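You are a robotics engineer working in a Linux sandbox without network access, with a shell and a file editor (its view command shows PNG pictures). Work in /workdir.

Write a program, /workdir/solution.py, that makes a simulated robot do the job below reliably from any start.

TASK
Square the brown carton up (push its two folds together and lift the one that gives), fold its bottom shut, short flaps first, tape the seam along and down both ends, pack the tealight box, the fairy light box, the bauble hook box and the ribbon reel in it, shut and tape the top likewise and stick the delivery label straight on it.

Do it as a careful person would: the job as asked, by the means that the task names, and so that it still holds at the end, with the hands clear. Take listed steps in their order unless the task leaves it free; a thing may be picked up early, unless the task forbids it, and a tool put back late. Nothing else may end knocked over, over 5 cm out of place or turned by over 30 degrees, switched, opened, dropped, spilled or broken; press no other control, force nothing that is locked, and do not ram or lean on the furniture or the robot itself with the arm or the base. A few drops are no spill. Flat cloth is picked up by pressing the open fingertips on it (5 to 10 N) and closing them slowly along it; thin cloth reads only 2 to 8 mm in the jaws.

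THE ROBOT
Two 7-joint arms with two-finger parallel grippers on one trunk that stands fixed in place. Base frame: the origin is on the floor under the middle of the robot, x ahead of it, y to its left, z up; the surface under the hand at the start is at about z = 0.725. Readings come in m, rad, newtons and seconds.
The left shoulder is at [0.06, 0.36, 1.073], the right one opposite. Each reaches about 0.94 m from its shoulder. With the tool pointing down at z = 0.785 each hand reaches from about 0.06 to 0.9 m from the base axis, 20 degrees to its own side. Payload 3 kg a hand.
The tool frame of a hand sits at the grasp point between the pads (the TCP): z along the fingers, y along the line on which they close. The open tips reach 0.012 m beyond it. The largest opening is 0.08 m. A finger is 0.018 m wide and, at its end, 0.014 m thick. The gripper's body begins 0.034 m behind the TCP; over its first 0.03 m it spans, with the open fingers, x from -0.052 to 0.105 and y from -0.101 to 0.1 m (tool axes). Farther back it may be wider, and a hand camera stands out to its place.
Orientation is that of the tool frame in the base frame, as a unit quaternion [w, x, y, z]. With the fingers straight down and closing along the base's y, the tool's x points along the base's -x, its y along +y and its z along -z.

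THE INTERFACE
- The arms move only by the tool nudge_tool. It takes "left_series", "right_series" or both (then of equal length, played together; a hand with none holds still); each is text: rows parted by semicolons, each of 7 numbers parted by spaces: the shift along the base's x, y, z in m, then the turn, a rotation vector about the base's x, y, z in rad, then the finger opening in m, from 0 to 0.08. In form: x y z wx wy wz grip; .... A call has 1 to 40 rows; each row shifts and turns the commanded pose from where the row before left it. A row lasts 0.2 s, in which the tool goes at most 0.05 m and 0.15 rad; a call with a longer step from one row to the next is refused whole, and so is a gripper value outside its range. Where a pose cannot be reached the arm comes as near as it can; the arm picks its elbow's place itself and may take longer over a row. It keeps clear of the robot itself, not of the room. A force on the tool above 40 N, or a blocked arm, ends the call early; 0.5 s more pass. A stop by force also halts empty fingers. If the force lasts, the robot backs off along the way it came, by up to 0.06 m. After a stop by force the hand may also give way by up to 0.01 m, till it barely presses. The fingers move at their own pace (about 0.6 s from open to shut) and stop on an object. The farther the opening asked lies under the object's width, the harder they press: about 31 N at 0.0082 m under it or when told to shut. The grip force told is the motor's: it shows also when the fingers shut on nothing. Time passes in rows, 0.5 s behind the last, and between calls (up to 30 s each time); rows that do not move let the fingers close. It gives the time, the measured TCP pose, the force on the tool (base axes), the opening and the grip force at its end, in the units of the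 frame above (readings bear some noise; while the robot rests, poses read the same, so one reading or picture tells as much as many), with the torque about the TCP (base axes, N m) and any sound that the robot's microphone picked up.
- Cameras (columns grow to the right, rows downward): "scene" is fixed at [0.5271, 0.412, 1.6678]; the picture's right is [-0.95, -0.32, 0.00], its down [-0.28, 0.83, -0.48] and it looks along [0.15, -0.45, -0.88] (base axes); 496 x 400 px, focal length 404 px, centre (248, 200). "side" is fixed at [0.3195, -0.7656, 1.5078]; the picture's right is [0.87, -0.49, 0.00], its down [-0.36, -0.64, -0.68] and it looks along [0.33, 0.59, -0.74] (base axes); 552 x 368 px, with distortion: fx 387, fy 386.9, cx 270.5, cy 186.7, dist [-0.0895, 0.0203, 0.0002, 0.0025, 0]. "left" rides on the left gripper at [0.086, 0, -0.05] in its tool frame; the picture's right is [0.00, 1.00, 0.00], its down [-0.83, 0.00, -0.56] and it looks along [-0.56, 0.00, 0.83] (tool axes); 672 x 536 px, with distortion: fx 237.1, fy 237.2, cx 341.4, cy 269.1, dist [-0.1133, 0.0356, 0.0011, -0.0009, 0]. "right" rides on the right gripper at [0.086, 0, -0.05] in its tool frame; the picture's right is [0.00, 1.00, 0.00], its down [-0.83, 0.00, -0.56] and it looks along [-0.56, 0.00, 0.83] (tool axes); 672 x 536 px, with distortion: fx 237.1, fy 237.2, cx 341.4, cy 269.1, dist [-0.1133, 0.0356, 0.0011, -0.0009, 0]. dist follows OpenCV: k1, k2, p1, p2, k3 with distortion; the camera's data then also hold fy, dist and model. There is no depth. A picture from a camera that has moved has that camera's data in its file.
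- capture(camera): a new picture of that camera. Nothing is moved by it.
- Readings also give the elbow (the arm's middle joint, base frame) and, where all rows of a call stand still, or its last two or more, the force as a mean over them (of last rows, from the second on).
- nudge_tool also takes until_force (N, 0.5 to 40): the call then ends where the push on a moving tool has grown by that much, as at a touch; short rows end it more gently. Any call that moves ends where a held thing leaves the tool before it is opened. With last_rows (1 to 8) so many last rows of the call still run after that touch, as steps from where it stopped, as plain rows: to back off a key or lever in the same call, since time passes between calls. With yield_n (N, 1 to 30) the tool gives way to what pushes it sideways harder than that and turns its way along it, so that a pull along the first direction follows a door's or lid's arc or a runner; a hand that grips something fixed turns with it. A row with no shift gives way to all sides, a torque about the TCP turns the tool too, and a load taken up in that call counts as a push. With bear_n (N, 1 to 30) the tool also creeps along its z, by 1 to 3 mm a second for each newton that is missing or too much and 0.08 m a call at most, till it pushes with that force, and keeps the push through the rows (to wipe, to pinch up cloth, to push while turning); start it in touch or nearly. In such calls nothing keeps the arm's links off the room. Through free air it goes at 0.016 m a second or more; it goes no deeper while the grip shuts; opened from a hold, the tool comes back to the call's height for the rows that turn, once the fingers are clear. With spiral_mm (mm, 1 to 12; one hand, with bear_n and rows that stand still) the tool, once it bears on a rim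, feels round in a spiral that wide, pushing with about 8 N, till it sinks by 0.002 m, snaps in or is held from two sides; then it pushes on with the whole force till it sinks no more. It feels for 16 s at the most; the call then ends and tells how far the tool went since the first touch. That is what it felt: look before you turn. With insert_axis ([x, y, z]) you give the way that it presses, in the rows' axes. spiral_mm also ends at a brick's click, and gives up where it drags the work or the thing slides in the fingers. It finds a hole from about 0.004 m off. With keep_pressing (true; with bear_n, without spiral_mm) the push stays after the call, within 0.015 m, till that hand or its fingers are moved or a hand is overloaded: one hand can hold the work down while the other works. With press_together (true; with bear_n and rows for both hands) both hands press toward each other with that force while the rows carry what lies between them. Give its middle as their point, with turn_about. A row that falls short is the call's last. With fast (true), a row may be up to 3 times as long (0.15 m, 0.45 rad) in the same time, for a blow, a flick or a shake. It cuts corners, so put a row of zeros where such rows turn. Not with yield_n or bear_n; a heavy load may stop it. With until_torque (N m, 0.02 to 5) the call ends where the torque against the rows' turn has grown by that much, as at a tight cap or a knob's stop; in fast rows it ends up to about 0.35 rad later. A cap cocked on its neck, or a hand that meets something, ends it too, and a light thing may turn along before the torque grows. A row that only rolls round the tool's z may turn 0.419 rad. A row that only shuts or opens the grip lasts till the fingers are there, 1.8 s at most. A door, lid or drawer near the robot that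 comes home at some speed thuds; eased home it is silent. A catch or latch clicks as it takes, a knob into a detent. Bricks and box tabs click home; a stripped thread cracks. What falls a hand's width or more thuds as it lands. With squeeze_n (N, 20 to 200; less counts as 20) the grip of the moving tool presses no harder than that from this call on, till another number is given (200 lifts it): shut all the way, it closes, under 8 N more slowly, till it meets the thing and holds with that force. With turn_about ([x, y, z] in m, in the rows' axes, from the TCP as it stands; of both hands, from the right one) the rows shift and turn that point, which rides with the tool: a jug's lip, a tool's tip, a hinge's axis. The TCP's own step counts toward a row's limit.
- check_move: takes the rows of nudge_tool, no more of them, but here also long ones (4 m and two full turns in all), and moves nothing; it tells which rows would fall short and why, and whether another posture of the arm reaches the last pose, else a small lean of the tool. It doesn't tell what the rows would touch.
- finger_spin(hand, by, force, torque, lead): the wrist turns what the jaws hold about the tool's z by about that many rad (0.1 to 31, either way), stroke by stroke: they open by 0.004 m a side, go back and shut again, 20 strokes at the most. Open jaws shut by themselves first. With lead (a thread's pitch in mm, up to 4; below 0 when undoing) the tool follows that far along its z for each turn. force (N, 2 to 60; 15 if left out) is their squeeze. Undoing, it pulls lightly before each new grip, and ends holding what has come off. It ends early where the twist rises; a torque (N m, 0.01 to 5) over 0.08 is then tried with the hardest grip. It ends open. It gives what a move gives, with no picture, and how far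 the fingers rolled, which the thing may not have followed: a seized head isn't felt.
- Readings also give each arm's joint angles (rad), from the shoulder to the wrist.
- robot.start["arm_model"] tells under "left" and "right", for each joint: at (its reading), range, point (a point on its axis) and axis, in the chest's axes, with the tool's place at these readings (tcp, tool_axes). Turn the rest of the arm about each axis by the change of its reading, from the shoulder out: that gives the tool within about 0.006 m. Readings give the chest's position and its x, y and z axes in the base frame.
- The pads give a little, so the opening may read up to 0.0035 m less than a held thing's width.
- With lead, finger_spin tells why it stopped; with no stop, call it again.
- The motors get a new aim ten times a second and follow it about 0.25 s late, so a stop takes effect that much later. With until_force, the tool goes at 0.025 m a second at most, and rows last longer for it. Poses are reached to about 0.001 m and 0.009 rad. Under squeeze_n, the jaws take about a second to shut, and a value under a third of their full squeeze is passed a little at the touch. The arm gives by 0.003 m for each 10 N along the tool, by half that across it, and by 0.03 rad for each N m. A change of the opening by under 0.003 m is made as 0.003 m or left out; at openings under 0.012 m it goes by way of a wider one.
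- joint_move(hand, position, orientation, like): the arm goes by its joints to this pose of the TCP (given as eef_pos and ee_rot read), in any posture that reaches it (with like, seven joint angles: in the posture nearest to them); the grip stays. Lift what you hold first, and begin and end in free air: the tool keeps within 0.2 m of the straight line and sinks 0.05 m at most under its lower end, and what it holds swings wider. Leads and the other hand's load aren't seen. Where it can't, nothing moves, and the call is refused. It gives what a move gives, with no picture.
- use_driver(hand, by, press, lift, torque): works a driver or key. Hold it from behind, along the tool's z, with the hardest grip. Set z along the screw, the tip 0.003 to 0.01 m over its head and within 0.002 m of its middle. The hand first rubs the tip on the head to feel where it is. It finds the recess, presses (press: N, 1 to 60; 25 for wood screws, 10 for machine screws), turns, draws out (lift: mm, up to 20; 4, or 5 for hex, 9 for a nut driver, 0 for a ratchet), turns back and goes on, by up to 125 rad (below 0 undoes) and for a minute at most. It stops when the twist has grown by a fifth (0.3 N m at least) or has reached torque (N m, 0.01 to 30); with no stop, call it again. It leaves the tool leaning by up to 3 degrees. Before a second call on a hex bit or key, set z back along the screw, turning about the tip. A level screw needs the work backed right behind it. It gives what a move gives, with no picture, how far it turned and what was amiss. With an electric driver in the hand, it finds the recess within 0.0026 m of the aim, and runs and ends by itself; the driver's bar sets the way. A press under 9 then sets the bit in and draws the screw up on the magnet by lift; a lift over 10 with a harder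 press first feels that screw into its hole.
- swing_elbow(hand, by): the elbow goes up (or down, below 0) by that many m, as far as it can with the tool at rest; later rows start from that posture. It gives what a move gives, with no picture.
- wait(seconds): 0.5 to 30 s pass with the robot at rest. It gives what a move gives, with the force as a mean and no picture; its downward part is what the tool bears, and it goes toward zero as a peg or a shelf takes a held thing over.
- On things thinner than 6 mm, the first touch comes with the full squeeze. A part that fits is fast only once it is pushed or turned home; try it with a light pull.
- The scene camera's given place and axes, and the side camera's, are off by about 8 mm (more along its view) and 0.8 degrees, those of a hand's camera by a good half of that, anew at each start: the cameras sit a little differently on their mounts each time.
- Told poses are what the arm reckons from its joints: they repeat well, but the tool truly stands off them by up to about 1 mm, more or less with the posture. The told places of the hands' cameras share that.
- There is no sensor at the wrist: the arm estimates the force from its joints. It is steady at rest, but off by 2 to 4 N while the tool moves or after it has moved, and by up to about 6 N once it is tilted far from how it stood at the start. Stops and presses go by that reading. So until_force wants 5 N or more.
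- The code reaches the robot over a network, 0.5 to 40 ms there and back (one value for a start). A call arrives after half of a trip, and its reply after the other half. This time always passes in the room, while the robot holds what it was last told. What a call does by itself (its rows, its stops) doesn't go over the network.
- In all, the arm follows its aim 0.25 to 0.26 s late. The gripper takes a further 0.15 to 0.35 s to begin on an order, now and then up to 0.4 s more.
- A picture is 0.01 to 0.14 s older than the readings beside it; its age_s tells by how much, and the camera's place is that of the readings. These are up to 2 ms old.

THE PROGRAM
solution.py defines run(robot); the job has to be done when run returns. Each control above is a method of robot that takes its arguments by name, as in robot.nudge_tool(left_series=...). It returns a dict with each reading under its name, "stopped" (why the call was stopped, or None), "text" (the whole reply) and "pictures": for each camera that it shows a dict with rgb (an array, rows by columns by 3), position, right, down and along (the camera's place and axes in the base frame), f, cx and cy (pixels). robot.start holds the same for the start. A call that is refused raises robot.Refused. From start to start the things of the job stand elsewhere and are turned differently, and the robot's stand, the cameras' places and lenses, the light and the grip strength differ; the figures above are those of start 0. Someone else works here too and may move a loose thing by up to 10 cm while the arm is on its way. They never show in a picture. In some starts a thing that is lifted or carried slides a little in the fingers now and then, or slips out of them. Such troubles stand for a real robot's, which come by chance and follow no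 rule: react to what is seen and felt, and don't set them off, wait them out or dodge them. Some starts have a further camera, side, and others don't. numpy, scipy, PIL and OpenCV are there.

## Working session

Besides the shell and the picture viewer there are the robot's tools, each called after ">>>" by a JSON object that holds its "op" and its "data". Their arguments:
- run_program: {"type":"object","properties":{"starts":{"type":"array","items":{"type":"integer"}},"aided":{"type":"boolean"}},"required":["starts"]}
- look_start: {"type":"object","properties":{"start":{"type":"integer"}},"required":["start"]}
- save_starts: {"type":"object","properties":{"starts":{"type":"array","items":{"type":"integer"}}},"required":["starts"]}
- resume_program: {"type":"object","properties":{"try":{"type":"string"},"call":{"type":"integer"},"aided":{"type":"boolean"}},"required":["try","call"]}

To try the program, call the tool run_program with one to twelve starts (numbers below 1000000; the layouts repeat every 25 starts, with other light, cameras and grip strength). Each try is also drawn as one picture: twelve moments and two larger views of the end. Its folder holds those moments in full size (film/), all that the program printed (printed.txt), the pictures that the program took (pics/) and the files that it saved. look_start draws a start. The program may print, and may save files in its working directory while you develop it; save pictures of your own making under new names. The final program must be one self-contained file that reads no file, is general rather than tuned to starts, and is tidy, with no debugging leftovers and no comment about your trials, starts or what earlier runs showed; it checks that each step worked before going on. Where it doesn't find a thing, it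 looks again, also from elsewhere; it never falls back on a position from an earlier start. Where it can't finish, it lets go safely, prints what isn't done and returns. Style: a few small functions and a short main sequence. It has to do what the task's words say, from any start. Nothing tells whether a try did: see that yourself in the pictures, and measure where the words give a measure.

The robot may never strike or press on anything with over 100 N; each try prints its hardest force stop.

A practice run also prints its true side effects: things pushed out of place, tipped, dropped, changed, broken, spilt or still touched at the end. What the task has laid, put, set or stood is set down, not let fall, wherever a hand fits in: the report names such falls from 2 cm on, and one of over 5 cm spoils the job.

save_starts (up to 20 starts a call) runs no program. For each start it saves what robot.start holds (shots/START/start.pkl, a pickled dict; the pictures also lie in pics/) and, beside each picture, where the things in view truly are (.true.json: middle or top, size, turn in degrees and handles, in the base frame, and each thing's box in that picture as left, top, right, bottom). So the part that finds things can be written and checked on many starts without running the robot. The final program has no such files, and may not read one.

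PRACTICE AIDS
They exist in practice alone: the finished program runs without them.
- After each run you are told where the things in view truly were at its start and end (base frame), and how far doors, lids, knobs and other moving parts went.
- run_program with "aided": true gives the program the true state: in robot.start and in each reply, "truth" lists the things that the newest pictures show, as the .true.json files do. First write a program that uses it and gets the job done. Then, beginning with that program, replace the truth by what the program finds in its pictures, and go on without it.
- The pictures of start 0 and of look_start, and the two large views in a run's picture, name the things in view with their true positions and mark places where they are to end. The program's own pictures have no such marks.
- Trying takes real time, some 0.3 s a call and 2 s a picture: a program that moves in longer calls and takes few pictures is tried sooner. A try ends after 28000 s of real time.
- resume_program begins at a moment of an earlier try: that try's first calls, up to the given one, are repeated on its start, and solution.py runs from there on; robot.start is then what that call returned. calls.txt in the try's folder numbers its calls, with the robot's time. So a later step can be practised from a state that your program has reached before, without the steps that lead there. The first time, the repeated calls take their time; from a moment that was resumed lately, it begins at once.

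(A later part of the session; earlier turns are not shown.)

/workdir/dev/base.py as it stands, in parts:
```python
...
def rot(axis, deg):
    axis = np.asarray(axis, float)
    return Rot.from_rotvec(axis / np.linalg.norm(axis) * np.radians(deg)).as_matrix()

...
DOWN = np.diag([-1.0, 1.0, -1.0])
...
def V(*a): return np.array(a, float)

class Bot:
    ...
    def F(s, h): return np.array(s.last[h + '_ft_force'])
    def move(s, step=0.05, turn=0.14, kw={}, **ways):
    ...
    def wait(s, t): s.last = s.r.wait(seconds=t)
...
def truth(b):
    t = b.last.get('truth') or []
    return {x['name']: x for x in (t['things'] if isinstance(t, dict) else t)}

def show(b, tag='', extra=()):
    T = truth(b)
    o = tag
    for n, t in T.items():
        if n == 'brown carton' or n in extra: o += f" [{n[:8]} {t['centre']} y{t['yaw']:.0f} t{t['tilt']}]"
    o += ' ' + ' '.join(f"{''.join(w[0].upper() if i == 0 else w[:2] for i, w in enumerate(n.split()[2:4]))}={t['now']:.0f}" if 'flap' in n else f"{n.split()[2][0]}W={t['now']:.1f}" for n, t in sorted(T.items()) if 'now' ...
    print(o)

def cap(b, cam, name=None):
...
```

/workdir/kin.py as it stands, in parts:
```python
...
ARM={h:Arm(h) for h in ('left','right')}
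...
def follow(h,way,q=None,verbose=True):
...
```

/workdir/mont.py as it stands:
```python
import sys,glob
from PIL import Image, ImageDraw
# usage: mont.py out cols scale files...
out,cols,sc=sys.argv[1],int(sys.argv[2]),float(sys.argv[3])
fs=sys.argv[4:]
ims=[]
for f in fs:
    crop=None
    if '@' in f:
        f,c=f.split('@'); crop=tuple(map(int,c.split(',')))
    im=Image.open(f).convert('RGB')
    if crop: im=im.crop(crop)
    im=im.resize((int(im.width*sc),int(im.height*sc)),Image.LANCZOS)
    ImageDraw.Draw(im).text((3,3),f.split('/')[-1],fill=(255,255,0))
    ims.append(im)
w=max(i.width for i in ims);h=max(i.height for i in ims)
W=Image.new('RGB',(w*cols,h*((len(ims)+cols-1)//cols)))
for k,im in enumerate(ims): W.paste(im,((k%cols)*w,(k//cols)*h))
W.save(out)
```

View /workdir/v/a.png

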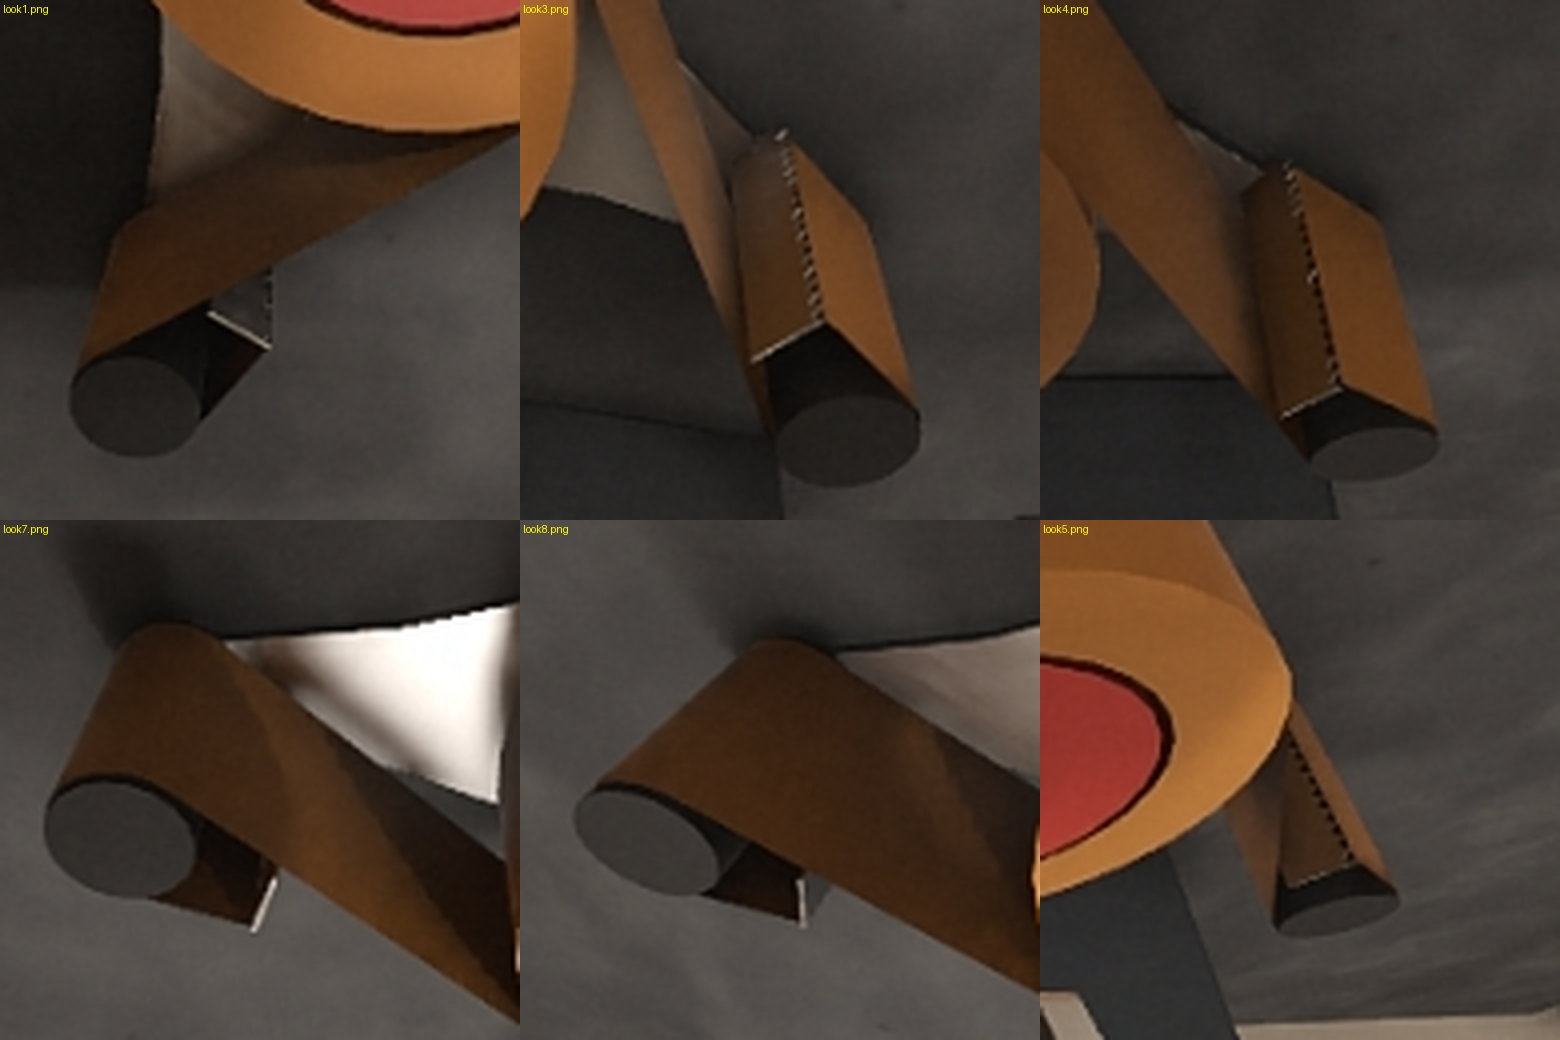

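```bash
cd /workdir && sed -n '/^def run/,$p' runs/014_start18/solution.py; cat runs/014_start18/printed.txt | tail -50; cat runs/009_start18/calls.txt | cut -c1-200 | head
```

```text
def run(robot):
    b = Bot(robot)
    cap(b, 'right')
    zt = 0.725
    def W(): 
        T = truth(b)
        for n in ('back', 'left', 'right'):
            t = T.get(f'brown carton {n} wall')
            if t: return (round(180 - t['now'], 1) if n == 'back' else t['now']), t['centre'], n
    c = W()[1]; x = c[0]; y0 = c[1] + 0.26
    def L(th, sq=0.002):
        tilt = np.clip(th - 22, 15, 46); a = np.radians(tilt)
        R = rot(X, -tilt) @ rot(Z, 90) @ DOWN
        h = 0.018 * np.sin(a) + 0.0005
        return (V(x, y0 - sq, zt + h) - R @ [0.009, 0, 0.012], R, 0.05)
    def Rr(th, sq=0.0, dn=0.0, y0=y0):
        R = rot(X, 15) @ rot(Z, -90) @ DOWN
        t = np.radians(th)
        fold = V(x, y0 - 0.22 - 0.15 * np.cos(t) - 0.001 * np.sin(t) + sq, zt + 0.0035 + 0.15 * np.sin(t) - 0.0025 * np.cos(t) - dn)
        return (fold - R @ [0.009, 0, 0.012], R, 0.05)
    up = lambda w, d: (w[0] + d, w[1], w[2])
    b.move(left=[up(L(2, -0.01), 0.06 * Z), L(2, -0.01)], right=[up(Rr(2, -0.01), 0.06 * Z), Rr(2, -0.01)])
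    for th, sq in ((2, 0.006), (6, 0.006), (6, 0.012), (10, 0.009), (15, 0.005)):
        b.move(0.003, left=[L(th, sq)], right=[Rr(th, sq)]); print(b.F('left').round(), b.F('right').round(), W())
    for ths in ([20, 25, 30, 35, 40, 45], [50, 55, 60, 65, 70]):
        b.move(0.008, left=[L(t, 0.003) for t in ths], right=[Rr(t, 0.003, 0.002) for t in ths])
        cap(b, 'side', f's{ths[-1]}'); b.say(f'th {ths[-1]}'); show(b)
    b.move(0.008, right=[Rr(72, 0.002, 0.005)]); b.say('press'); show(b)
    b.by('left', V(0, 0.01, 0.0), step=0.004); b.say('left off'); show(b)
    b.move(left=[(b.pos('left') + [0, 0.02, 0.1],), ((0.55, 0.3, 1.0), DOWN)])
    for ths in ([75, 80, 85, 90], [95, 100, 105, 110], [115, 120, 125, 130], [135, 140]):
        b.move(0.008, right=[Rr(t, 0.0, 0.004) for t in ths]); b.say(f'th {ths[-1]}'); show(b)
    cap(b, 'side', 'top')
    for t in range(130, 35, -10):
        b.move(0.008, right=[Rr(t + 5, -0.002, -0.002), Rr(t, -0.002, -0.002)]); w = W(); print(t, w, b.F('right').round())
        if w[0] > t + 12: break
    b.wait(10); print('wait', W())
    cap(b, 'side', 's')
[ 1. 12. -0.] [ -0. -12.   1.] (2.0, [0.659, -0.216, 0.736], 'back')
[ 0. 12. -0.] [  0. -12.  -0.] (5.2, [0.659, -0.216, 0.744], 'back')
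[ 2. 22. -1.] [  1. -22.   0.] (5.5, [0.659, -0.216, 0.745], 'back')
[ 2. 17. -0.] [  1. -16.   0.] (9.5, [0.659, -0.214, 0.755], 'back')
[-0. 11. -1.] [ -0. -10.   0.] (14.5, [0.658, -0.212, 0.768], 'back')
th 45 |l [0.6575 0.056  0.7402] F[ 0  6 -4] w50.1 |r [ 0.6588 -0.2946  0.8433] F[ 0 -7  4] w50.1
 [brown ca [0.658, -0.067, 0.729] y-90 t1] Bbo=0 Bto=0 bW=134.4 Fbo=0 Fto=0 Lbo=0 Lto=0 lW=45.6 Rbo=-0
th 70 |l [0.6574 0.0563 0.7412] F[ 2  4 -2] w50.1 |r [ 0.6582 -0.2389  0.8796] F[ 0 -4  6] w50.1
 [brown ca [0.658, -0.068, 0.732] y-90 t3] Bbo=0 Bto=0 bW=106.5 Lbo=0 Lto=0 lW=73.5 Rbo=-0 Rto=-0 rW=73.5
press |l [0.6575 0.0563 0.7413] F[ 2  4 -2] w50.1 |r [ 0.6592 -0.2359  0.8804] F[ 0 -5 10] w50.1
 [brown ca [0.658, -0.068, 0.732] y-90 t3] Bbo=0 Bto=0 bW=105.2 Lbo=0 Lto=0 lW=74.8 Rbo=-0 Rto=-0 rW=74.8
left off |l [0.6568 0.0646 0.7407] F[ 2  1 -1] w50.1 |r [ 0.6584 -0.2347  0.8782] F[ 0 -3  5] w50.1
 [brown ca [0.657, -0.06, 0.732] y-90 t3] Bbo=0 Bto=0 bW=108.2 Lbo=0 Lto=0 lW=71.8 Rbo=-0 Rto=-0 rW=71.8
th 90 |l [0.5496 0.3    1.0011] F[ 0  0 -1] w50.1 |r [ 0.6575 -0.1888  0.8844] F[1 0 1] w50.1
 [brown ca [0.624, 0.05, 0.747] y-83 t11] Bbo=-0 Bto=-0 bW=157.2 Fbo=0 Fto=0 lW=22.8 Rbo=1 Rto=1 rW=22.8
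th 110 |l [0.5496 0.3    1.0011] F[ 1  1 -1] w50.1 |r [ 0.6573 -0.1372  0.8758] F[ 0 -1 -1] w50.1
 [brown ca [0.624, 0.05, 0.747] y-83 t11] Bbo=-0 Bto=-0 bW=157.2 Fbo=0 Fto=0 lW=22.8 Rbo=1 Rto=1 rW=22.8
th 130 |l [0.5496 0.3    1.0011] F[1 1 0] w50.1 |r [ 0.6579 -0.0913  0.8511] F[0 0 0] w50.1
 [brown ca [0.624, 0.05, 0.747] y-83 t11] Bbo=-0 Bto=-0 bW=157.2 Fto=0 Lto=0 lW=22.8 Rbo=1 Rto=1 rW=22.8
th 140 |l [0.5496 0.3    1.0011] F[1 1 0] w50.1 |r [ 0.6574 -0.0731  0.8326] F[ 1 -1  0] w50.1
 [brown ca [0.624, 0.05, 0.747] y-83 t11] Bbo=-0 Bto=-0 bW=157.2 Fto=0 Lto=0 lW=22.8 Rbo=1 Rto=1 rW=22.8
130 (22.8, [0.641, -0.097, 0.783], 'back') [ 1.  0. -1.]
120 (22.8, [0.641, -0.097, 0.783], 'back') [ 1.  0. -0.]
110 (22.8, [0.641, -0.097, 0.783], 'back') [0. 0. 0.]
100 (22.8, [0.641, -0.097, 0.783], 'back') [-0.  0.  0.]
90 (22.8, [0.641, -0.097, 0.783], 'back') [-0.  0. -1.]
80 (22.8, [0.641, -0.097, 0.783], 'back') [1. 1. 0.]
70 (22.8, [0.641, -0.097, 0.783], 'back') [1. 0. 1.]
60 (22.8, [0.641, -0.097, 0.783], 'back') [0. 0. 1.]
50 (22.8, [0.641, -0.097, 0.783], 'back') [0. 0. 0.]
40 (22.8, [0.641, -0.097, 0.783], 'back') [0. 0. 1.]
wait (22.8, [0.641, -0.097, 0.783], 'back')
1 2.2 s nudge_tool
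2 3.3 s nudge_tool
3 5.4 s nudge_tool
4 6.5 s nudge_tool
5 6.6 s capture
6 9.9 s nudge_tool
7 11.2 s nudge_tool
8 13.0 s nudge_tool
9 14.1 s nudge_tool
10 15.2 s nudge_tool
```

```bash
cd /workdir && cat > dev/e1.py <<'EOF'
def run(robot):
    b = Bot(robot)
    cap(b, 'right'); cap(b, 'side')
    zt = 0.725
    def W():
        T = truth(b)
        for n in ('left', 'right', 'back'):
            t = T.get(f'brown carton {n} wall')
            if t: return (round(180 - t['now'], 1) if n == 'back' else t['now']), T.get('brown carton', {}).get('tilt')
    x = 0.659; y0 = 0.044; yr = y0 - 0.37
    def pose(th, sq=0.002, air=None):
        phi = np.interp(th, [55, 85, 110, 130, 150, 160], [0, 12, 19, 26, 42, 50]); psi = th - phi
        tl = np.interp(th, [35, 55, 85, 110, 130, 150], [15, 37, 55, 73, 86, 90]); tr = 15 + phi / 2.5
        lift = np.interp(th, [55, 70], [0, 0.008])
        p, s, t = np.radians([phi, psi, th])
        hb = V(x, yr + 0.15 * np.cos(min(s, 1.2)), zt + 0.0035 + lift)
        fl = hb + 0.22 * V(0, np.cos(p), np.sin(p)); fr = hb + 0.15 * V(0, -np.cos(s), np.sin(s))
        RL = rot(X, -tl) @ rot(Z, 90) @ DOWN; RR = rot(X, tr) @ rot(Z, -90) @ DOWN
        fl[2] = max(fl[2], zt + 0.018 * np.sin(np.radians(tl)) + 0.0005)
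        fr += V(0, -0.001 * np.sin(t), -0.0025 * max(0, np.cos(t)))
        e = V(0.009, 0, 0.012)
        return (fl - sq * Y - RL @ e, RL, 0.05), (fr + sq * Y - RR @ e, RR, 0.05)
    def path(ths, step=0.01):
        P = [pose(*t) if isinstance(t, tuple) else pose(t) for t in ths]
        b.move(step, 0.05, left=[p[0] for p in P], right=[p[1] for p in P])
        print(ths[-1], W(), b.F('left').round(1), b.F('right').round(1))
    l, r = pose(2, -0.01)
    b.move(left=[(l[0] + 0.06 * Z, l[1], 0.05), l], right=[(r[0] + 0.06 * Z, r[1], 0.05), r])
    for t in ((2, 0.006), (6, 0.006), (6, 0.012), (10, 0.009), (15, 0.005)): path([t], 0.003)
    path(list(range(20, 56, 5)))
    for t in range(65, 160, 10):
        path([t - 5, t])
        if t in (85, 125, 155): cap(b, 'side', f's{t}')
    b.wait(20); print('held', W(), b.F('left').round(1), b.F('right').round(1))
    for t in range(145, 60, -10):
        path([t + 5, t])
        if W()[0] > t + 10: break
    cap(b, 'side', 'end'); show(b)
EOF
cat dev/base.py dev/e1.py > solution.py
```

```text
(no output)
```

>>> {"op": "resume_program", "data": {"try": "009_start18", "call": 4, "aided": true}}

```text
start 18: the program ran to its end; ended at 67 s after 33 calls; force stops 3, the hardest at 46 N; side effects: none; picture: runs/020_start18/film.png
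truly, at the start (base frame, m): brown carton middle [0.701, -0.12, 0.727], turned -90.0 degrees; tealight box middle [0.569, 0.19, 0.743], turned 88.0 degrees; brown carton inside top [0.656, -0.12, 0.803], turned -90.0 degrees; fairy light box middle [0.695, 0.219, 0.745], turned -19.0 degrees; bauble hook box middle [0.781, 0.293, 0.737], turned -85.0 degrees; ribbon reel middle [0.818, 0.058, 0.74], turned 21.0 degrees; delivery label middle [0.801, -0.645, 0.8], turned -90.0 degrees; brown carton back bottom flap middle [0.612, -0.27, 0.736], turned to 0.0 degrees (shut 90.0, open 0.0); brown carton front bottom flap middle [0.612, -0.12, 0.727], turned to 0.0 degrees (shut 90.0, open 0.0); brown carton left bottom flap middle [0.616, -0.085, 0.733], turned to 0.0 degrees (shut 90.0, open 0.0); brown carton back wall middle [0.701, -0.27, 0.736], turned to 178.0 degrees (shut 90.0, open 0.0); brown carton left wall middle [0.701, -0.085, 0.733], turned to 2.0 degrees (shut 90.0, open 0.0); brown carton back top flap middle [0.79, -0.27, 0.736], turned to 0.0 degrees (shut 90.0, open 0.0); brown carton front top flap middle [0.79, -0.12, 0.727], turned to 0.0 degrees (shut 90.0, open 0.0); brown carton left top flap middle [0.786, -0.085, 0.733], turned to 0.0 degrees (shut 90.0, open 0.0)
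truly, at the end (base frame, m): brown carton middle [0.656, -0.161, 0.727], turned -90.0 degrees; tealight box middle [0.569, 0.19, 0.743], turned 88.0 degrees; brown carton inside top [0.611, -0.162, 0.803], turned -90.0 degrees; fairy light box middle [0.695, 0.219, 0.745], turned -19.0 degrees; bauble hook box middle [0.781, 0.293, 0.737], turned -85.0 degrees; ribbon reel middle [0.818, 0.058, 0.74], turned 21.0 degrees; delivery label middle [0.801, -0.645, 0.8], turned -90.0 degrees; brown carton left wall middle [0.656, -0.064, 0.803], turned to 78.7 degrees (shut 90.0, open 0.0); brown carton right wall middle [0.656, -0.288, 0.802], turned to 78.7 degrees (shut 90.0, open 0.0); brown carton left top flap middle [0.741, -0.064, 0.803], turned to 0.0 degrees (shut 90.0, open 0.0); brown carton left bottom flap middle [0.571, -0.064, 0.803], turned to 0.0 degrees (shut 90.0, open 0.0); brown carton right top flap middle [0.741, -0.288, 0.802], turned to -0.0 degrees (shut 90.0, open 0.0); brown carton right bottom flap middle [0.571, -0.288, 0.802], turned to -0.0 degrees (shut 90.0, open 0.0); brown carton back wall middle [0.656, -0.191, 0.878], turned to 101.3 degrees (shut 90.0, open 0.0); brown carton front top flap middle [0.745, -0.161, 0.727], turned to 0.0 degrees (shut 90.0, open 0.0); brown carton back top flap middle [0.745, -0.19, 0.878], turned to 0.0 degrees (shut 90.0, open 0.0)
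truly, parts that move: brown carton back bottom flap turns from 90 (shut) to 0 (open) degrees: 0 at the start, 0 to 0 on the way, 0 at the end; brown carton front bottom flap turns from 90 (shut) to 0 (open) degrees: 0 at the start, 0 to 0.1 on the way, 0.1 at the end; brown carton left bottom flap turns from 90 (shut) to 0 (open) degrees: 0 at the start, 0 to 0 on the way, 0 at the end; brown carton back wall turns from 90 (shut) to 0 (open) degrees: 178 at the start, 45 to 178 on the way, 101.3 at the end; brown carton left wall turns from 90 (shut) to 0 (open) degrees: 2 at the start, 2 to 135.1 on the way, 78.7 at the end; brown carton back top flap turns from 90 (shut) to 0 (open) degrees: 0 at the start, 0 to 0 on the way, 0 at the end; brown carton front top flap turns from 90 (shut) to 0 (open) degrees: 0 at the start, 0 to 0.1 on the way, 0 at the end; brown carton left top flap turns from 90 (shut) to 0 (open) degrees: 0 at the start, 0 to 0 on the way, 0 at the end
(2, 0.006) (2.0, 0) [-0.3 11.9  0.3] [  0.4 -10.    1.2]
(6, 0.006) (3.0, 1) [ 0.5 11.2 -0.8] [  1.  -10.7   0.2]
(6, 0.012) (5.6, 0) [-0.1 21.3 -0.8] [  1.  -21.3   0.1]
(10, 0.009) (9.6, 0) [ 0.3 16.9  0. ] [  1.1 -15.2   0.4]
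(15, 0.005) (13.7, 0) [-0.8  9.2 -2.1] [-0.2 -9.1  0.5]
   stopped: stopped in row 9 (left hand): the force on the tool passed its limit at 40 N (the readings are from after the 
55 (21.2, 4) [0.  4.4 1.7] [ 0.5 -3.3  0.9]
65 (67.8, 5) [ 1.1  2.  -2. ] [ 0.4 -2.  -0.2]
75 (77.3, 9) [ 1.3  1.2 -0.5] [ 0.  -2.1 -0.4]
85 (87.3, 13) [ 0.9  1.9 -2.8] [ 0.1 -2.9 -0.3]
95 (97.3, 15) [ 3.5  0.7 -2. ] [ 0.7 -0.9  0.8]
105 (107.2, 18) [ 0.8 -0.7 -1.7] [-0.6 -1.1  0.2]
115 (117.8, 21) [ 3.5 -0.2 -3.9] [ 0.1 -2.   0.2]
125 (127.7, 25) [ 2.8  1.6 -3. ] [ 0.1 -0.9  0. ]
135 (135.0, 30) [ 3.1  6.9 -3.5] [ 1.3 -7.4  0. ]
145 (135.1, 39) [ 2.6 30.  -5.8] [ -0.4 -29.4   1.4]
   stopped: stopped in row 4 (left hand): the force on the tool passed its limit at 46 N (the readings are from after the 
155 (135.0, 43) [ 3.3  1.9 -1.6] [ 0.4 -4.7  0.2]
held (135.0, 42) [ 2.8  3.6 -1. ] [ 0.1 -3.5  0.1]
   stopped: stopped in row 5 (right hand): the force on the tool passed its limit at 42 N (the readings are from after the
145 (135.0, 43) [ 3.9  2.5 -1.8] [ 0.8 -3.2 -0.2]
135 (135.0, 30) [ 2.9  6.9 -3.1] [-1.  -8.7  1.3]
125 (127.6, 25) [ 1.6  1.9 -0.7] [ 0.6 -0.2  0.2]
115 (114.1, 23) [ 1.9  1.1 -1.6] [-0.2  0.1  1. ]
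105 (101.8, 20) [ 2.5 -0.4 -0.4] [0.3 0.6 2.6]
95 (81.3, 17) [ 2.1 -0.5 -0.2] [0.2 0.2 0. ]
85 (78.2, 14) [ 1.8  0.6 -1.8] [-0.1  0.9  1.1]
75 (78.7, 0) [ 1.   0.6 -0.1] [-0.1  0.5  0.7]
65 (78.7, 0) [ 3.  -0.2 -0.8] [-0.6  0.6  0.6]
 [brown ca [0.656, -0.161, 0.727] y-90 t0] Bto=0 bW=101.3 Fto=0 Lbo=0 Lto=0 lW=78.7 Rbo=-0 Rto=-0 rW=78.7
```

```bash
cd /workdir && r=$(ls -d runs/* | tail -1) && python3 mont.py v/a.png 2 1.4 $r/s85.png $r/s125.png $r/s155.png $r/end.png
```

```text
(no output)
```

View /workdir/v/a.png

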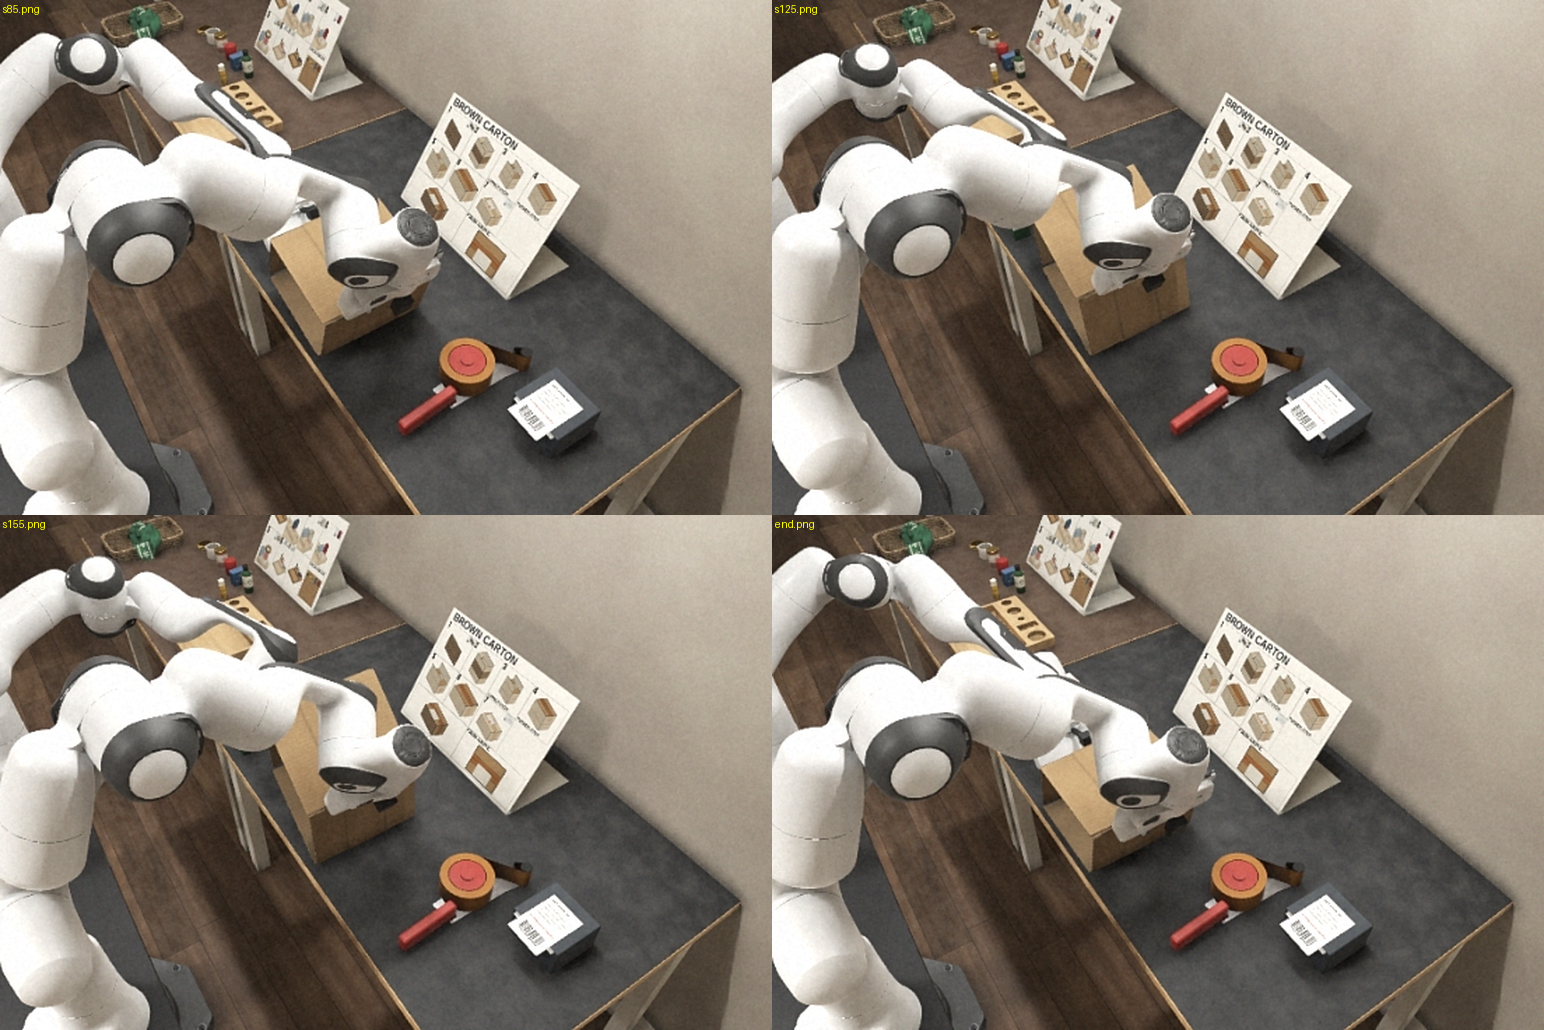

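```bash
cd /workdir
cat > dev/e1.py <<'EOF'
def run(robot):
    b = Bot(robot)
    cap(b, 'right'); cap(b, 'side')
    zt = 0.725
    def W():
        T = truth(b)
        for n in ('left', 'right', 'back'):
            t = T.get(f'brown carton {n} wall')
            if t: return (round(180 - t['now'], 1) if n == 'back' else t['now']), T.get('brown carton', {}).get('tilt')
    x = 0.659; y0 = 0.044; yr = y0 - 0.37
    e = V(0.009, 0, 0.012)
    def pose(th, sq=0.002, tr=None, up=0.0):
        phi = np.interp(th, [55, 85, 110, 135], [0, 14, 25, 43]); psi = th - phi
        tl = np.interp(th, [35, 55, 85, 110, 135], [15, 37, 55, 73, 90]); tr = tr or 15 + phi / 2.5
        lift = np.interp(th, [15, 30], [0, 0.008]) + up
        p, s, t = np.radians([phi, psi, th])
        hb = V(x, y0 - 0.22 - 0.05 * np.interp(th, [30, 100], [0, 1]), zt + 0.0035 + lift)
        fl = hb + 0.22 * V(0, np.cos(p), np.sin(p)); fr = hb + 0.15 * V(0, -np.cos(s), np.sin(s))
        RL = rot(X, -tl) @ rot(Z, 90) @ DOWN; RR = rot(X, tr) @ rot(Z, -90) @ DOWN
        fl[2] += 0.0016 * max(0, np.cos(t))
        fr += V(0, -0.001 * np.sin(t), -0.0025 * max(0, np.cos(t)))
        return (fl - sq * Y - RL @ e, RL, 0.05), (fr + sq * Y - RR @ e, RR, 0.05)
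    def play(P, tag, step=0.01, turn=0.05):
        b.move(step, turn, left=[p[0] for p in P], right=[p[1] for p in P])
        print(tag, W(), b.F('left').round(1), b.F('right').round(1))
    def path(ths, step=0.01): play([pose(*t) if isinstance(t, tuple) else pose(t) for t in ths], ths[-1], step)
    l, r = pose(2, -0.01)
    b.move(left=[(l[0] + 0.06 * Z, l[1], 0.05), l], right=[(r[0] + 0.06 * Z, r[1], 0.05), r])
    for t in ((2, 0.006), (6, 0.006), (6, 0.012), (10, 0.009), (15, 0.005)): path([t], 0.003)
    path(list(range(20, 56, 5))); path(list(range(60, 131, 5)))
    path([(135, 0.003)]); path([(135, 0.003, t, 0.06 * (t - 30) / 60) for t in (40, 50, 60, 70, 80, 90)])
    cap(b, 'side', 's0')
    l, r = pose(135, 0.003, 90, 0.06)
    c = (l[0] + r[0]) / 2; C = V(0.69, c[1], c[2])
    def rolled(a, C): return [(C + rot(Y, a) @ (w[0] - c), rot(Y, a) @ w[1], 0.05) for w in (l, r)]
    play([rolled(a, c + (C - c) * a / 90) for a in range(15, 91, 15)], 'roll', 0.02, 0.1)
    cap(b, 'side', 's1')
    C[2] = zt + 0.1255 + 0.001
    l2, r2 = rolled(90, C); play([(l2, r2)], 'down')
    def folds(th):
        g = np.radians(np.interp(th, [79, 135], [0, 43])); t = np.radians(th)
        return (0.22 * V(-np.sin(g), -np.cos(g), 0) + 0.15 * V(-np.sin(g - t), -np.cos(g - t), 0)) / 2
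    for ths in ([130, 120, 110], [100, 90, 80], [70]):
        play([((l2[0] - folds(t) + folds(135), l2[1]), (r2[0] + folds(t) - folds(135), r2[1])) for t in ths], ths[-1])
    b.move(left=[(b.cmd['left'][0] + 0.04 * Y,), (b.cmd['left'][0] + 0.04 * Y + 0.2 * Z, rot(Z, 90) @ DOWN)], right=[(b.cmd['right'][0] - 0.04 * Y,), (b.cmd['right'][0] - 0.04 * Y + 0.2 * Z, rot(Z, -90) @ DOWN)])
    cap(b, 'side', 's2'); cap(b, 'scene', 's3'); show(b)
EOF
cat dev/base.py dev/e1.py > solution.py
```

```text
(no output)
```

>>> {"op": "resume_program", "data": {"try": "009_start18", "call": 4, "aided": true}}

```text
start 18: the program ran to its end; ended at 41 s after 22 calls; force stops 0; side effects: none; picture: runs/021_start18/film.png
truly, at the start (base frame, m): brown carton middle [0.701, -0.12, 0.727], turned -90.0 degrees; tealight box middle [0.569, 0.19, 0.743], turned 88.0 degrees; brown carton inside top [0.656, -0.12, 0.803], turned -90.0 degrees; fairy light box middle [0.695, 0.219, 0.745], turned -19.0 degrees; bauble hook box middle [0.781, 0.293, 0.737], turned -85.0 degrees; ribbon reel middle [0.818, 0.058, 0.74], turned 21.0 degrees; delivery label middle [0.801, -0.645, 0.8], turned -90.0 degrees; brown carton back bottom flap middle [0.612, -0.27, 0.736], turned to 0.0 degrees (shut 90.0, open 0.0); brown carton front bottom flap middle [0.612, -0.12, 0.727], turned to 0.0 degrees (shut 90.0, open 0.0); brown carton left bottom flap middle [0.616, -0.085, 0.733], turned to 0.0 degrees (shut 90.0, open 0.0); brown carton back wall middle [0.701, -0.27, 0.736], turned to 178.0 degrees (shut 90.0, open 0.0); brown carton left wall middle [0.701, -0.085, 0.733], turned to 2.0 degrees (shut 90.0, open 0.0); brown carton back top flap middle [0.79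, -0.27, 0.736], turned to 0.0 degrees (shut 90.0, open 0.0); brown carton front top flap middle [0.79, -0.12, 0.727], turned to 0.0 degrees (shut 90.0, open 0.0); brown carton left top flap middle [0.786, -0.085, 0.733], turned to 0.0 degrees (shut 90.0, open 0.0)
truly, at the end (base frame, m): brown carton middle [0.664, -0.067, 0.838], turned -79.0 degrees; tealight box middle [0.569, 0.19, 0.743], turned 88.0 degrees; brown carton inside top [0.635, -0.15, 0.845], turned -79.0 degrees; fairy light box middle [0.695, 0.219, 0.745], turned -19.0 degrees; bauble hook box middle [0.781, 0.293, 0.737], turned -85.0 degrees; ribbon reel middle [0.818, 0.058, 0.74], turned 21.0 degrees; delivery label middle [0.801, -0.645, 0.8], turned -90.0 degrees; brown carton back wall middle [0.694, -0.217, 0.838], turned to 95.3 degrees (shut 90.0, open 0.0); brown carton front top flap middle [0.751, -0.049, 0.838], turned to 0.0 degrees (shut 90.0, open 0.0); brown carton left wall middle [0.677, -0.132, 0.95], turned to 84.7 degrees (shut 90.0, open 0.0); brown carton back bottom flap middle [0.607, -0.235, 0.838], turned to -0.0 degrees (shut 90.0, open 0.0); brown carton left top flap middle [0.761, -0.116, 0.95], turned to 0.0 degrees (shut 90.0, open 0.0); brown carton front bottom flap middle [0.577, -0.084, 0.838], turned to 0.1 degrees (shut 90.0, open 0.0); brown carton back top flap middle [0.781, -0.2, 0.838], turned to -0.0 degrees (shut 90.0, open 0.0); brown carton left bottom flap middle [0.594, -0.149, 0.95], turned to 0.0 degrees (shut 90.0, open 0.0); brown carton right bottom flap middle [0.598, -0.168, 0.727], turned to -0.0 degrees (shut 90.0, open 0.0)
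truly, parts that move: brown carton back bottom flap turns from 90 (shut) to 0 (open) degrees: 0 at the start, 0 to 0 on the way, -0 at the end; brown carton front bottom flap turns from 90 (shut) to 0 (open) degrees: 0 at the start, 0 to 0.1 on the way, 0.1 at the end; brown carton left bottom flap turns from 90 (shut) to 0 (open) degrees: 0 at the start, 0 to 0 on the way, 0 at the end; brown carton back wall turns from 90 (shut) to 0 (open) degrees: 178 at the start, 45 to 178 on the way, 95.3 at the end; brown carton left wall turns from 90 (shut) to 0 (open) degrees: 2 at the start, 2 to 135 on the way, 84.7 at the end; brown carton back top flap turns from 90 (shut) to 0 (open) degrees: 0 at the start, 0 to 0 on the way, -0 at the end; brown carton front top flap turns from 90 (shut) to 0 (open) degrees: 0 at the start, 0 to 0.1 on the way, 0 at the end; brown carton left top flap turns from 90 (shut) to 0 (open) degrees: 0 at the start, 0 to 0 on the way, 0 at the end
(2, 0.006) (2.0, 0) [ 1.2 12.5  2.2] [  0.1 -10.5   0.7]
(6, 0.006) (5.2, 0) [ 1.1 12.7  2.3] [  0.7 -11.3   0.5]
(6, 0.012) (5.4, 0) [-1.3 22.8  2.9] [  1.1 -21.5   0.9]
(10, 0.009) (9.3, 0) [ 1.1 17.4  2.3] [  1.  -16.7   0.4]
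(15, 0.005) (13.8, 0) [ 1.9 10.1  1. ] [-0.2 -8.9  0.2]
55 (57.3, 1) [ 0.6  2.3 -1.8] [ 0.5 -3.2  0.4]
130 (132.7, 39) [ 2.1  0.  -0.3] [ 0.2 -1.6 -0.4]
(135, 0.003) (135.0, 42) [ 2.9  7.6 -2. ] [ 0.2 -8.7  0.3]
(135, 0.003, 90, 0.05999999999999999) (115.9, 75) [ 0.7  0.8 -0.4] [-1.4 -0.8 -2.3]
    left hand out of reach, approached as far as the arm can: row 17 (row 17: joint 7 at its end (1 is at the shoulder); short by 0.002 m and 0.087 rad)
roll (106.7, 89) [ 4.2  4.5 -2.6] [-2.1 -4.9 -0.7]
    left hand out of reach, approached as far as the arm can: row 1 (row 1: joint 7 at its end (1 is at the shoulder); short by 0.005 m and 0.017 rad)
down (105.5, 89) [ 4.3  4.6 -0.4] [-0.7 -6.4  0.5]
    left hand out of reach, approached as far as the arm can: row 1 (row 1: joint 7 at its end (1 is at the shoulder); short by 0.004 m and 0.017 rad)
110 (104.7, 89) [4.6 5.5 2. ] [-1.9 -7.8  0.6]
    right hand out of reach, approached as far as the arm can: row 1 (row 1: joint 7 at its end (1 is at the shoulder); short by 0.007 m and 0.017 rad)
80 (103.5, 88) [2.8 3.9 2.1] [-1.  -5.7 -0.4]
    right hand out of reach, approached as far as the arm can: row 1 (row 1: joint 7 at its end (1 is at the shoulder); short by 0.007 m and 0.017 rad)
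70 (100.4, 88) [ 2.8  1.8 -0.3] [-1.  -2.4 -0.4]
    left hand out of reach, approached as far as the arm can: row 2 (row 2: joint 7 at its end (1 is at the shoulder); short by 0.003 m and 0.035 rad)
 [brown ca [0.664, -0.067, 0.838] y-79 t85] Bbo=-0 Bto=-0 bW=95.2 Fbo=0 Fto=0 Lbo=0 Lto=0 lW=84.8 Rbo=-0
```

```bash
cd /workdir && r=$(ls -d runs/* | tail -1) && python3 mont.py v/a.png 2 1.2 $r/s0.png $r/s1.png $r/s2.png $r/s3.png
```

```text
(no output)
```

View /workdir/v/a.png

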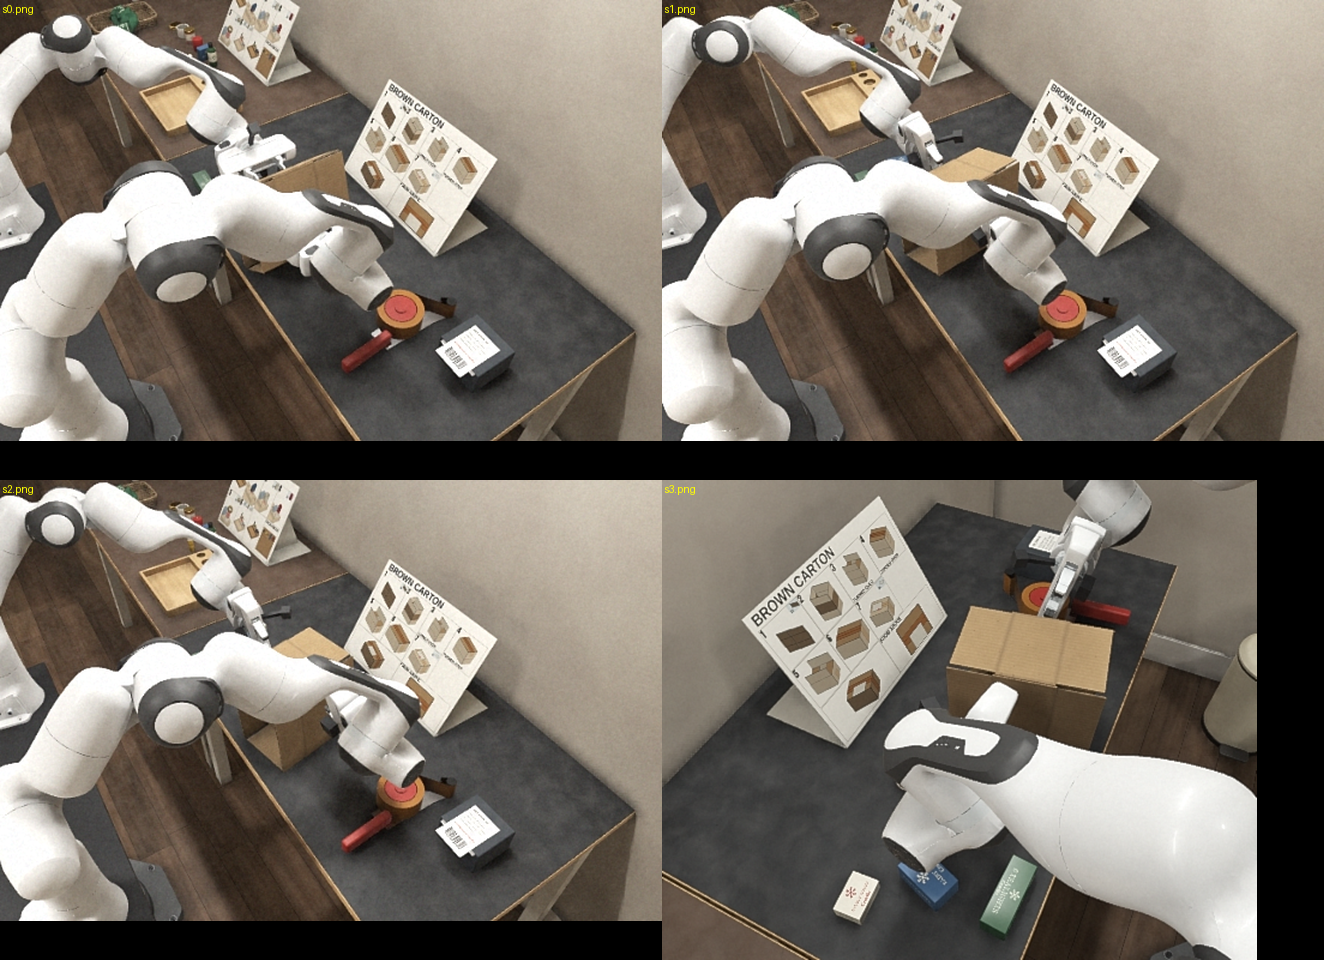

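```bash
cd /workdir && cat > /tmp/k1.py <<'EOF'
import sys; sys.path.insert(0,'/workdir')
from kin import *
V=lambda *a:np.array(a,float)
print(ARM['left'].rng.round(2))
RL=lambda t,a:rot(Y,a)@rot(X,-t)@rot(Z,90)@DOWN
RR=lambda t,a:rot(Y,a)@rot(X,t)@rot(Z,-90)@DOWN
for h,Rf,y in (('left',RL,0.0),('right',RR,-0.22)):
    print(h)
    follow(h,[(V(.66,y,.95),Rf(30,0)),(V(.66,y,.85),Rf(90,0))]+[(V(.66,y,.88),Rf(90,a)) for a in (45,0,-45,-90,-135,-180,-225)])
print('gun pointing +x, camera up')
Rg=np.c_[Z,-Y,X]
follow('right',[(V(.7,-.4,.76),DOWN),(V(.7,-.4,1.0),DOWN),(V(.66,-.3,1.08),rot(Z,-90)@DOWN),(V(.66,-.3,1.08),rot(Z,-90)@np.c_[Z,X,Y]@np.eye(3)@np.eye(3))]+[(V(.66,y,1.08),rot(X,a)@Rg) for y,a in((-.2,-30),(0.0,-30),(0.1,-30))])
print('gun pointing +x, camera down')
Rg=np.c_[-Z,Y,X]
follow('right',[(V(.7,-.4,1.0),DOWN),(V(.7,-.4,.76),rot(Z,90)@DOWN),(V(.7,-.4,.76),rot(Z,185)@DOWN),(V(.7,-.4,1.0),rot(Z,90)@DOWN),(V(.66,-.3,1.08),DOWN)]+[(V(.66,y,1.08),rot(X,a)@Rg) for y,a in((-.2,-30),(0.0,-30),(0.1,-30),(0.1,20))])
EOF
python3 /tmp/k1.py
```

```text
[[-2.86  2.86]
 [-1.73  1.73]
 [-2.86  2.86]
 [ 0.1   3.04]
 [-2.86  2.86]
 [-0.58  3.12]
 [-3.65  2.08]]
left
l [0.66 0.   0.95] err 0.0000 end 0.0000 [0.35 0.5  0.13 1.76 0.62 0.73 1.59] elb [0.27 0.27 1.31] wr [0.57 0.11 1.13]
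l [0.66 0.   0.85] err 0.0000 end 0.0000 [-0.17  1.    0.54  1.67  1.46  1.11  0.53] elb [0.37 0.37 1.18] wr [0.62 0.21 0.93]
l [0.66 0.   0.88] err 0.0001 end 0.0001 [-0.17  0.93  0.54  1.71  1.49  1.12  1.35] elb [0.36 0.37 1.21] wr [0.61 0.21 0.95]
l [0.66 0.   0.88] err 0.0000 end 0.0000 [-0.18  0.93  0.56  1.71  1.48  1.11  0.56] elb [0.36 0.37 1.2 ] wr [0.61 0.21 0.95]
l [0.66 0.   0.88] err 0.0000 end 0.0000 [-0.19  0.94  0.57  1.71  1.46  1.1  -0.22] elb [0.36 0.37 1.2 ] wr [0.61 0.21 0.95]
l [0.66 0.   0.88] err 0.0000 end 0.0000 [-0.21  0.95  0.59  1.71  1.45  1.09 -1.01] elb [0.36 0.38 1.2 ] wr [0.61 0.21 0.95]
l [0.66 0.   0.88] err 0.0000 end 0.0000 [-0.23  0.96  0.61  1.71  1.44  1.07 -1.79] elb [0.36 0.38 1.2 ] wr [0.61 0.21 0.95]
l [0.66 0.   0.88] err 0.0000 end 0.0000 [-0.24  0.97  0.64  1.71  1.42  1.06 -2.57] elb [0.36 0.38 1.2 ] wr [0.61 0.21 0.95]
l [0.66 0.   0.88] err 0.0001 end 0.0001 [-0.27  0.98  0.66  1.71  1.4   1.04 -3.36] elb [0.36 0.39 1.2 ] wr [0.61 0.21 0.95]
right
r [ 0.66 -0.22  0.95] err 0.0000 end 0.0000 [0.09 0.34 0.03 1.98 0.68 0.88 1.23] elb [ 0.24 -0.34  1.34] wr [ 0.58 -0.3   1.14]
r [ 0.66 -0.22  0.85] err 0.0000 end 0.0000 [-0.32  0.88  0.24  1.75  1.33  1.5   0.55] elb [ 0.35 -0.43  1.21] wr [ 0.61 -0.43  0.93]
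r [ 0.66 -0.22  0.88] err 0.0001 end 0.0000 [-0.3   0.81  0.21  1.79  1.36  1.53  1.36] elb [ 0.34 -0.43  1.23] wr [ 0.61 -0.43  0.95]
r [ 0.66 -0.22  0.88] err 0.0000 end 0.0000 [-0.33  0.81  0.24  1.79  1.34  1.51  0.58] elb [ 0.34 -0.43  1.23] wr [ 0.61 -0.43  0.95]
r [ 0.66 -0.22  0.88] err 0.0000 end 0.0000 [-0.36  0.82  0.28  1.79  1.32  1.49 -0.21] elb [ 0.33 -0.44  1.23] wr [ 0.61 -0.43  0.95]
r [ 0.66 -0.22  0.88] err 0.0000 end 0.0000 [-0.39  0.82  0.32  1.79  1.3   1.47 -0.99] elb [ 0.33 -0.44  1.23] wr [ 0.61 -0.43  0.95]
r [ 0.66 -0.22  0.88] err 0.0000 end 0.0000 [-0.42  0.83  0.36  1.79  1.28  1.45 -1.77] elb [ 0.33 -0.45  1.23] wr [ 0.61 -0.43  0.95]
r [ 0.66 -0.22  0.88] err 0.0000 end 0.0000 [-0.46  0.84  0.4   1.8   1.25  1.42 -2.55] elb [ 0.33 -0.46  1.23] wr [ 0.61 -0.43  0.95]
r [ 0.66 -0.22  0.88] err 0.0000 end 0.0000 [-0.51  0.86  0.45  1.8   1.22  1.39 -3.32] elb [ 0.33 -0.47  1.22] wr [ 0.61 -0.43  0.95]
gun pointing +x, camera up
r [ 0.7  -0.4   0.76] err 0.0000 end 0.0000 [-0.04  0.76 -0.02  1.82  0.02  0.57 -0.08] elb [ 0.34 -0.37  1.25] wr [ 0.61 -0.39  0.97]
r [ 0.7 -0.4  1. ] err 0.0000 end 0.0000 [-0.04  0.35 -0.03  1.79  0.01  1.01 -0.07] elb [ 0.24 -0.37  1.34] wr [ 0.61 -0.39  1.21]
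r [ 0.66 -0.3   1.08] err 0.0001 end 0.0001 [ 0.21  0.16 -0.12  1.84  0.02  1.14  1.66] elb [ 0.19 -0.34  1.37] wr [ 0.57 -0.31  1.29]
r [ 0.66 -0.3   1.08] err 0.0372 end 0.0372 [-1.44 -1.7   1.51  2.36  2.83  0.66  1.93] elb [ 0.1  -0.04  1.04] wr [ 0.45 -0.2   1.09]
r [ 0.66 -0.2   1.08] err 0.0348 end 0.0217 [-1.34 -1.7   1.54  2.21  2.83  0.41  1.45] elb [ 0.07 -0.04  1.04] wr [ 0.45 -0.11  1.07]
r [0.66 0.   1.08] err 0.0169 end 0.0000 [-1.37 -1.6   1.61  1.69  2.74 -0.09  1.49] elb [ 0.08 -0.03  1.06] wr [0.45 0.08 1.04]
r [0.66 0.1  1.08] err 0.0001 end 0.0001 [-1.55 -1.46  1.77  1.21  2.63 -0.43  1.41] elb [ 0.13 -0.04  1.09] wr [0.45 0.18 1.05]
gun pointing +x, camera down
r [ 0.7 -0.4  1. ] err 0.0000 end 0.0000 [-0.02  0.35 -0.04  1.79  0.02  1.01 -0.07] elb [ 0.24 -0.37  1.34] wr [ 0.61 -0.39  1.21]
r [ 0.7  -0.4   0.76] err 0.0000 end 0.0000 [-0.24  0.77  0.18  1.81 -0.23  0.58 -1.49] elb [ 0.33 -0.41  1.24] wr [ 0.61 -0.41  0.97]
r [ 0.7  -0.4   0.76] err 0.0001 end 0.0001 [-0.52  0.84  0.48  1.79 -0.6   0.66 -2.92] elb [ 0.33 -0.47  1.23] wr [ 0.62 -0.43  0.97]
r [ 0.7 -0.4  1. ] err 0.0000 end 0.0000 [-0.39  0.37  0.37  1.79 -0.15  1.02 -1.54] elb [ 0.24 -0.4   1.34] wr [ 0.61 -0.4   1.21]
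r [ 0.66 -0.3   1.08] err 0.0001 end 0.0001 [-0.17  0.17  0.29  1.84 -0.05  1.14  0.13] elb [ 0.19 -0.36  1.37] wr [ 0.57 -0.31  1.29]
r [ 0.66 -0.2   1.08] err 0.0001 end 0.0001 [-1.16  0.33  1.51  2.38 -2.75  0.99  2.05] elb [ 0.18 -0.42  1.37] wr [ 0.45 -0.25  1.15]
r [0.66 0.   1.08] err 0.0000 end 0.0000 [-0.42  0.62  1.21  2.11 -2.53  1.29  1.72] elb [ 0.28 -0.37  1.31] wr [ 0.45 -0.07  1.13]
r [0.66 0.1  1.08] err 0.0000 end 0.0000 [-0.12  0.79  1.12  1.87 -2.51  1.39  1.58] elb [ 0.32 -0.32  1.27] wr [0.45 0.02 1.12]
r [0.66 0.1  1.08] err 0.0220 end 0.0220 [-0.28  1.28  1.49  1.89 -2.83  1.57  2.05] elb [ 0.38 -0.37  1.16] wr [0.45 0.02 1.11]
```

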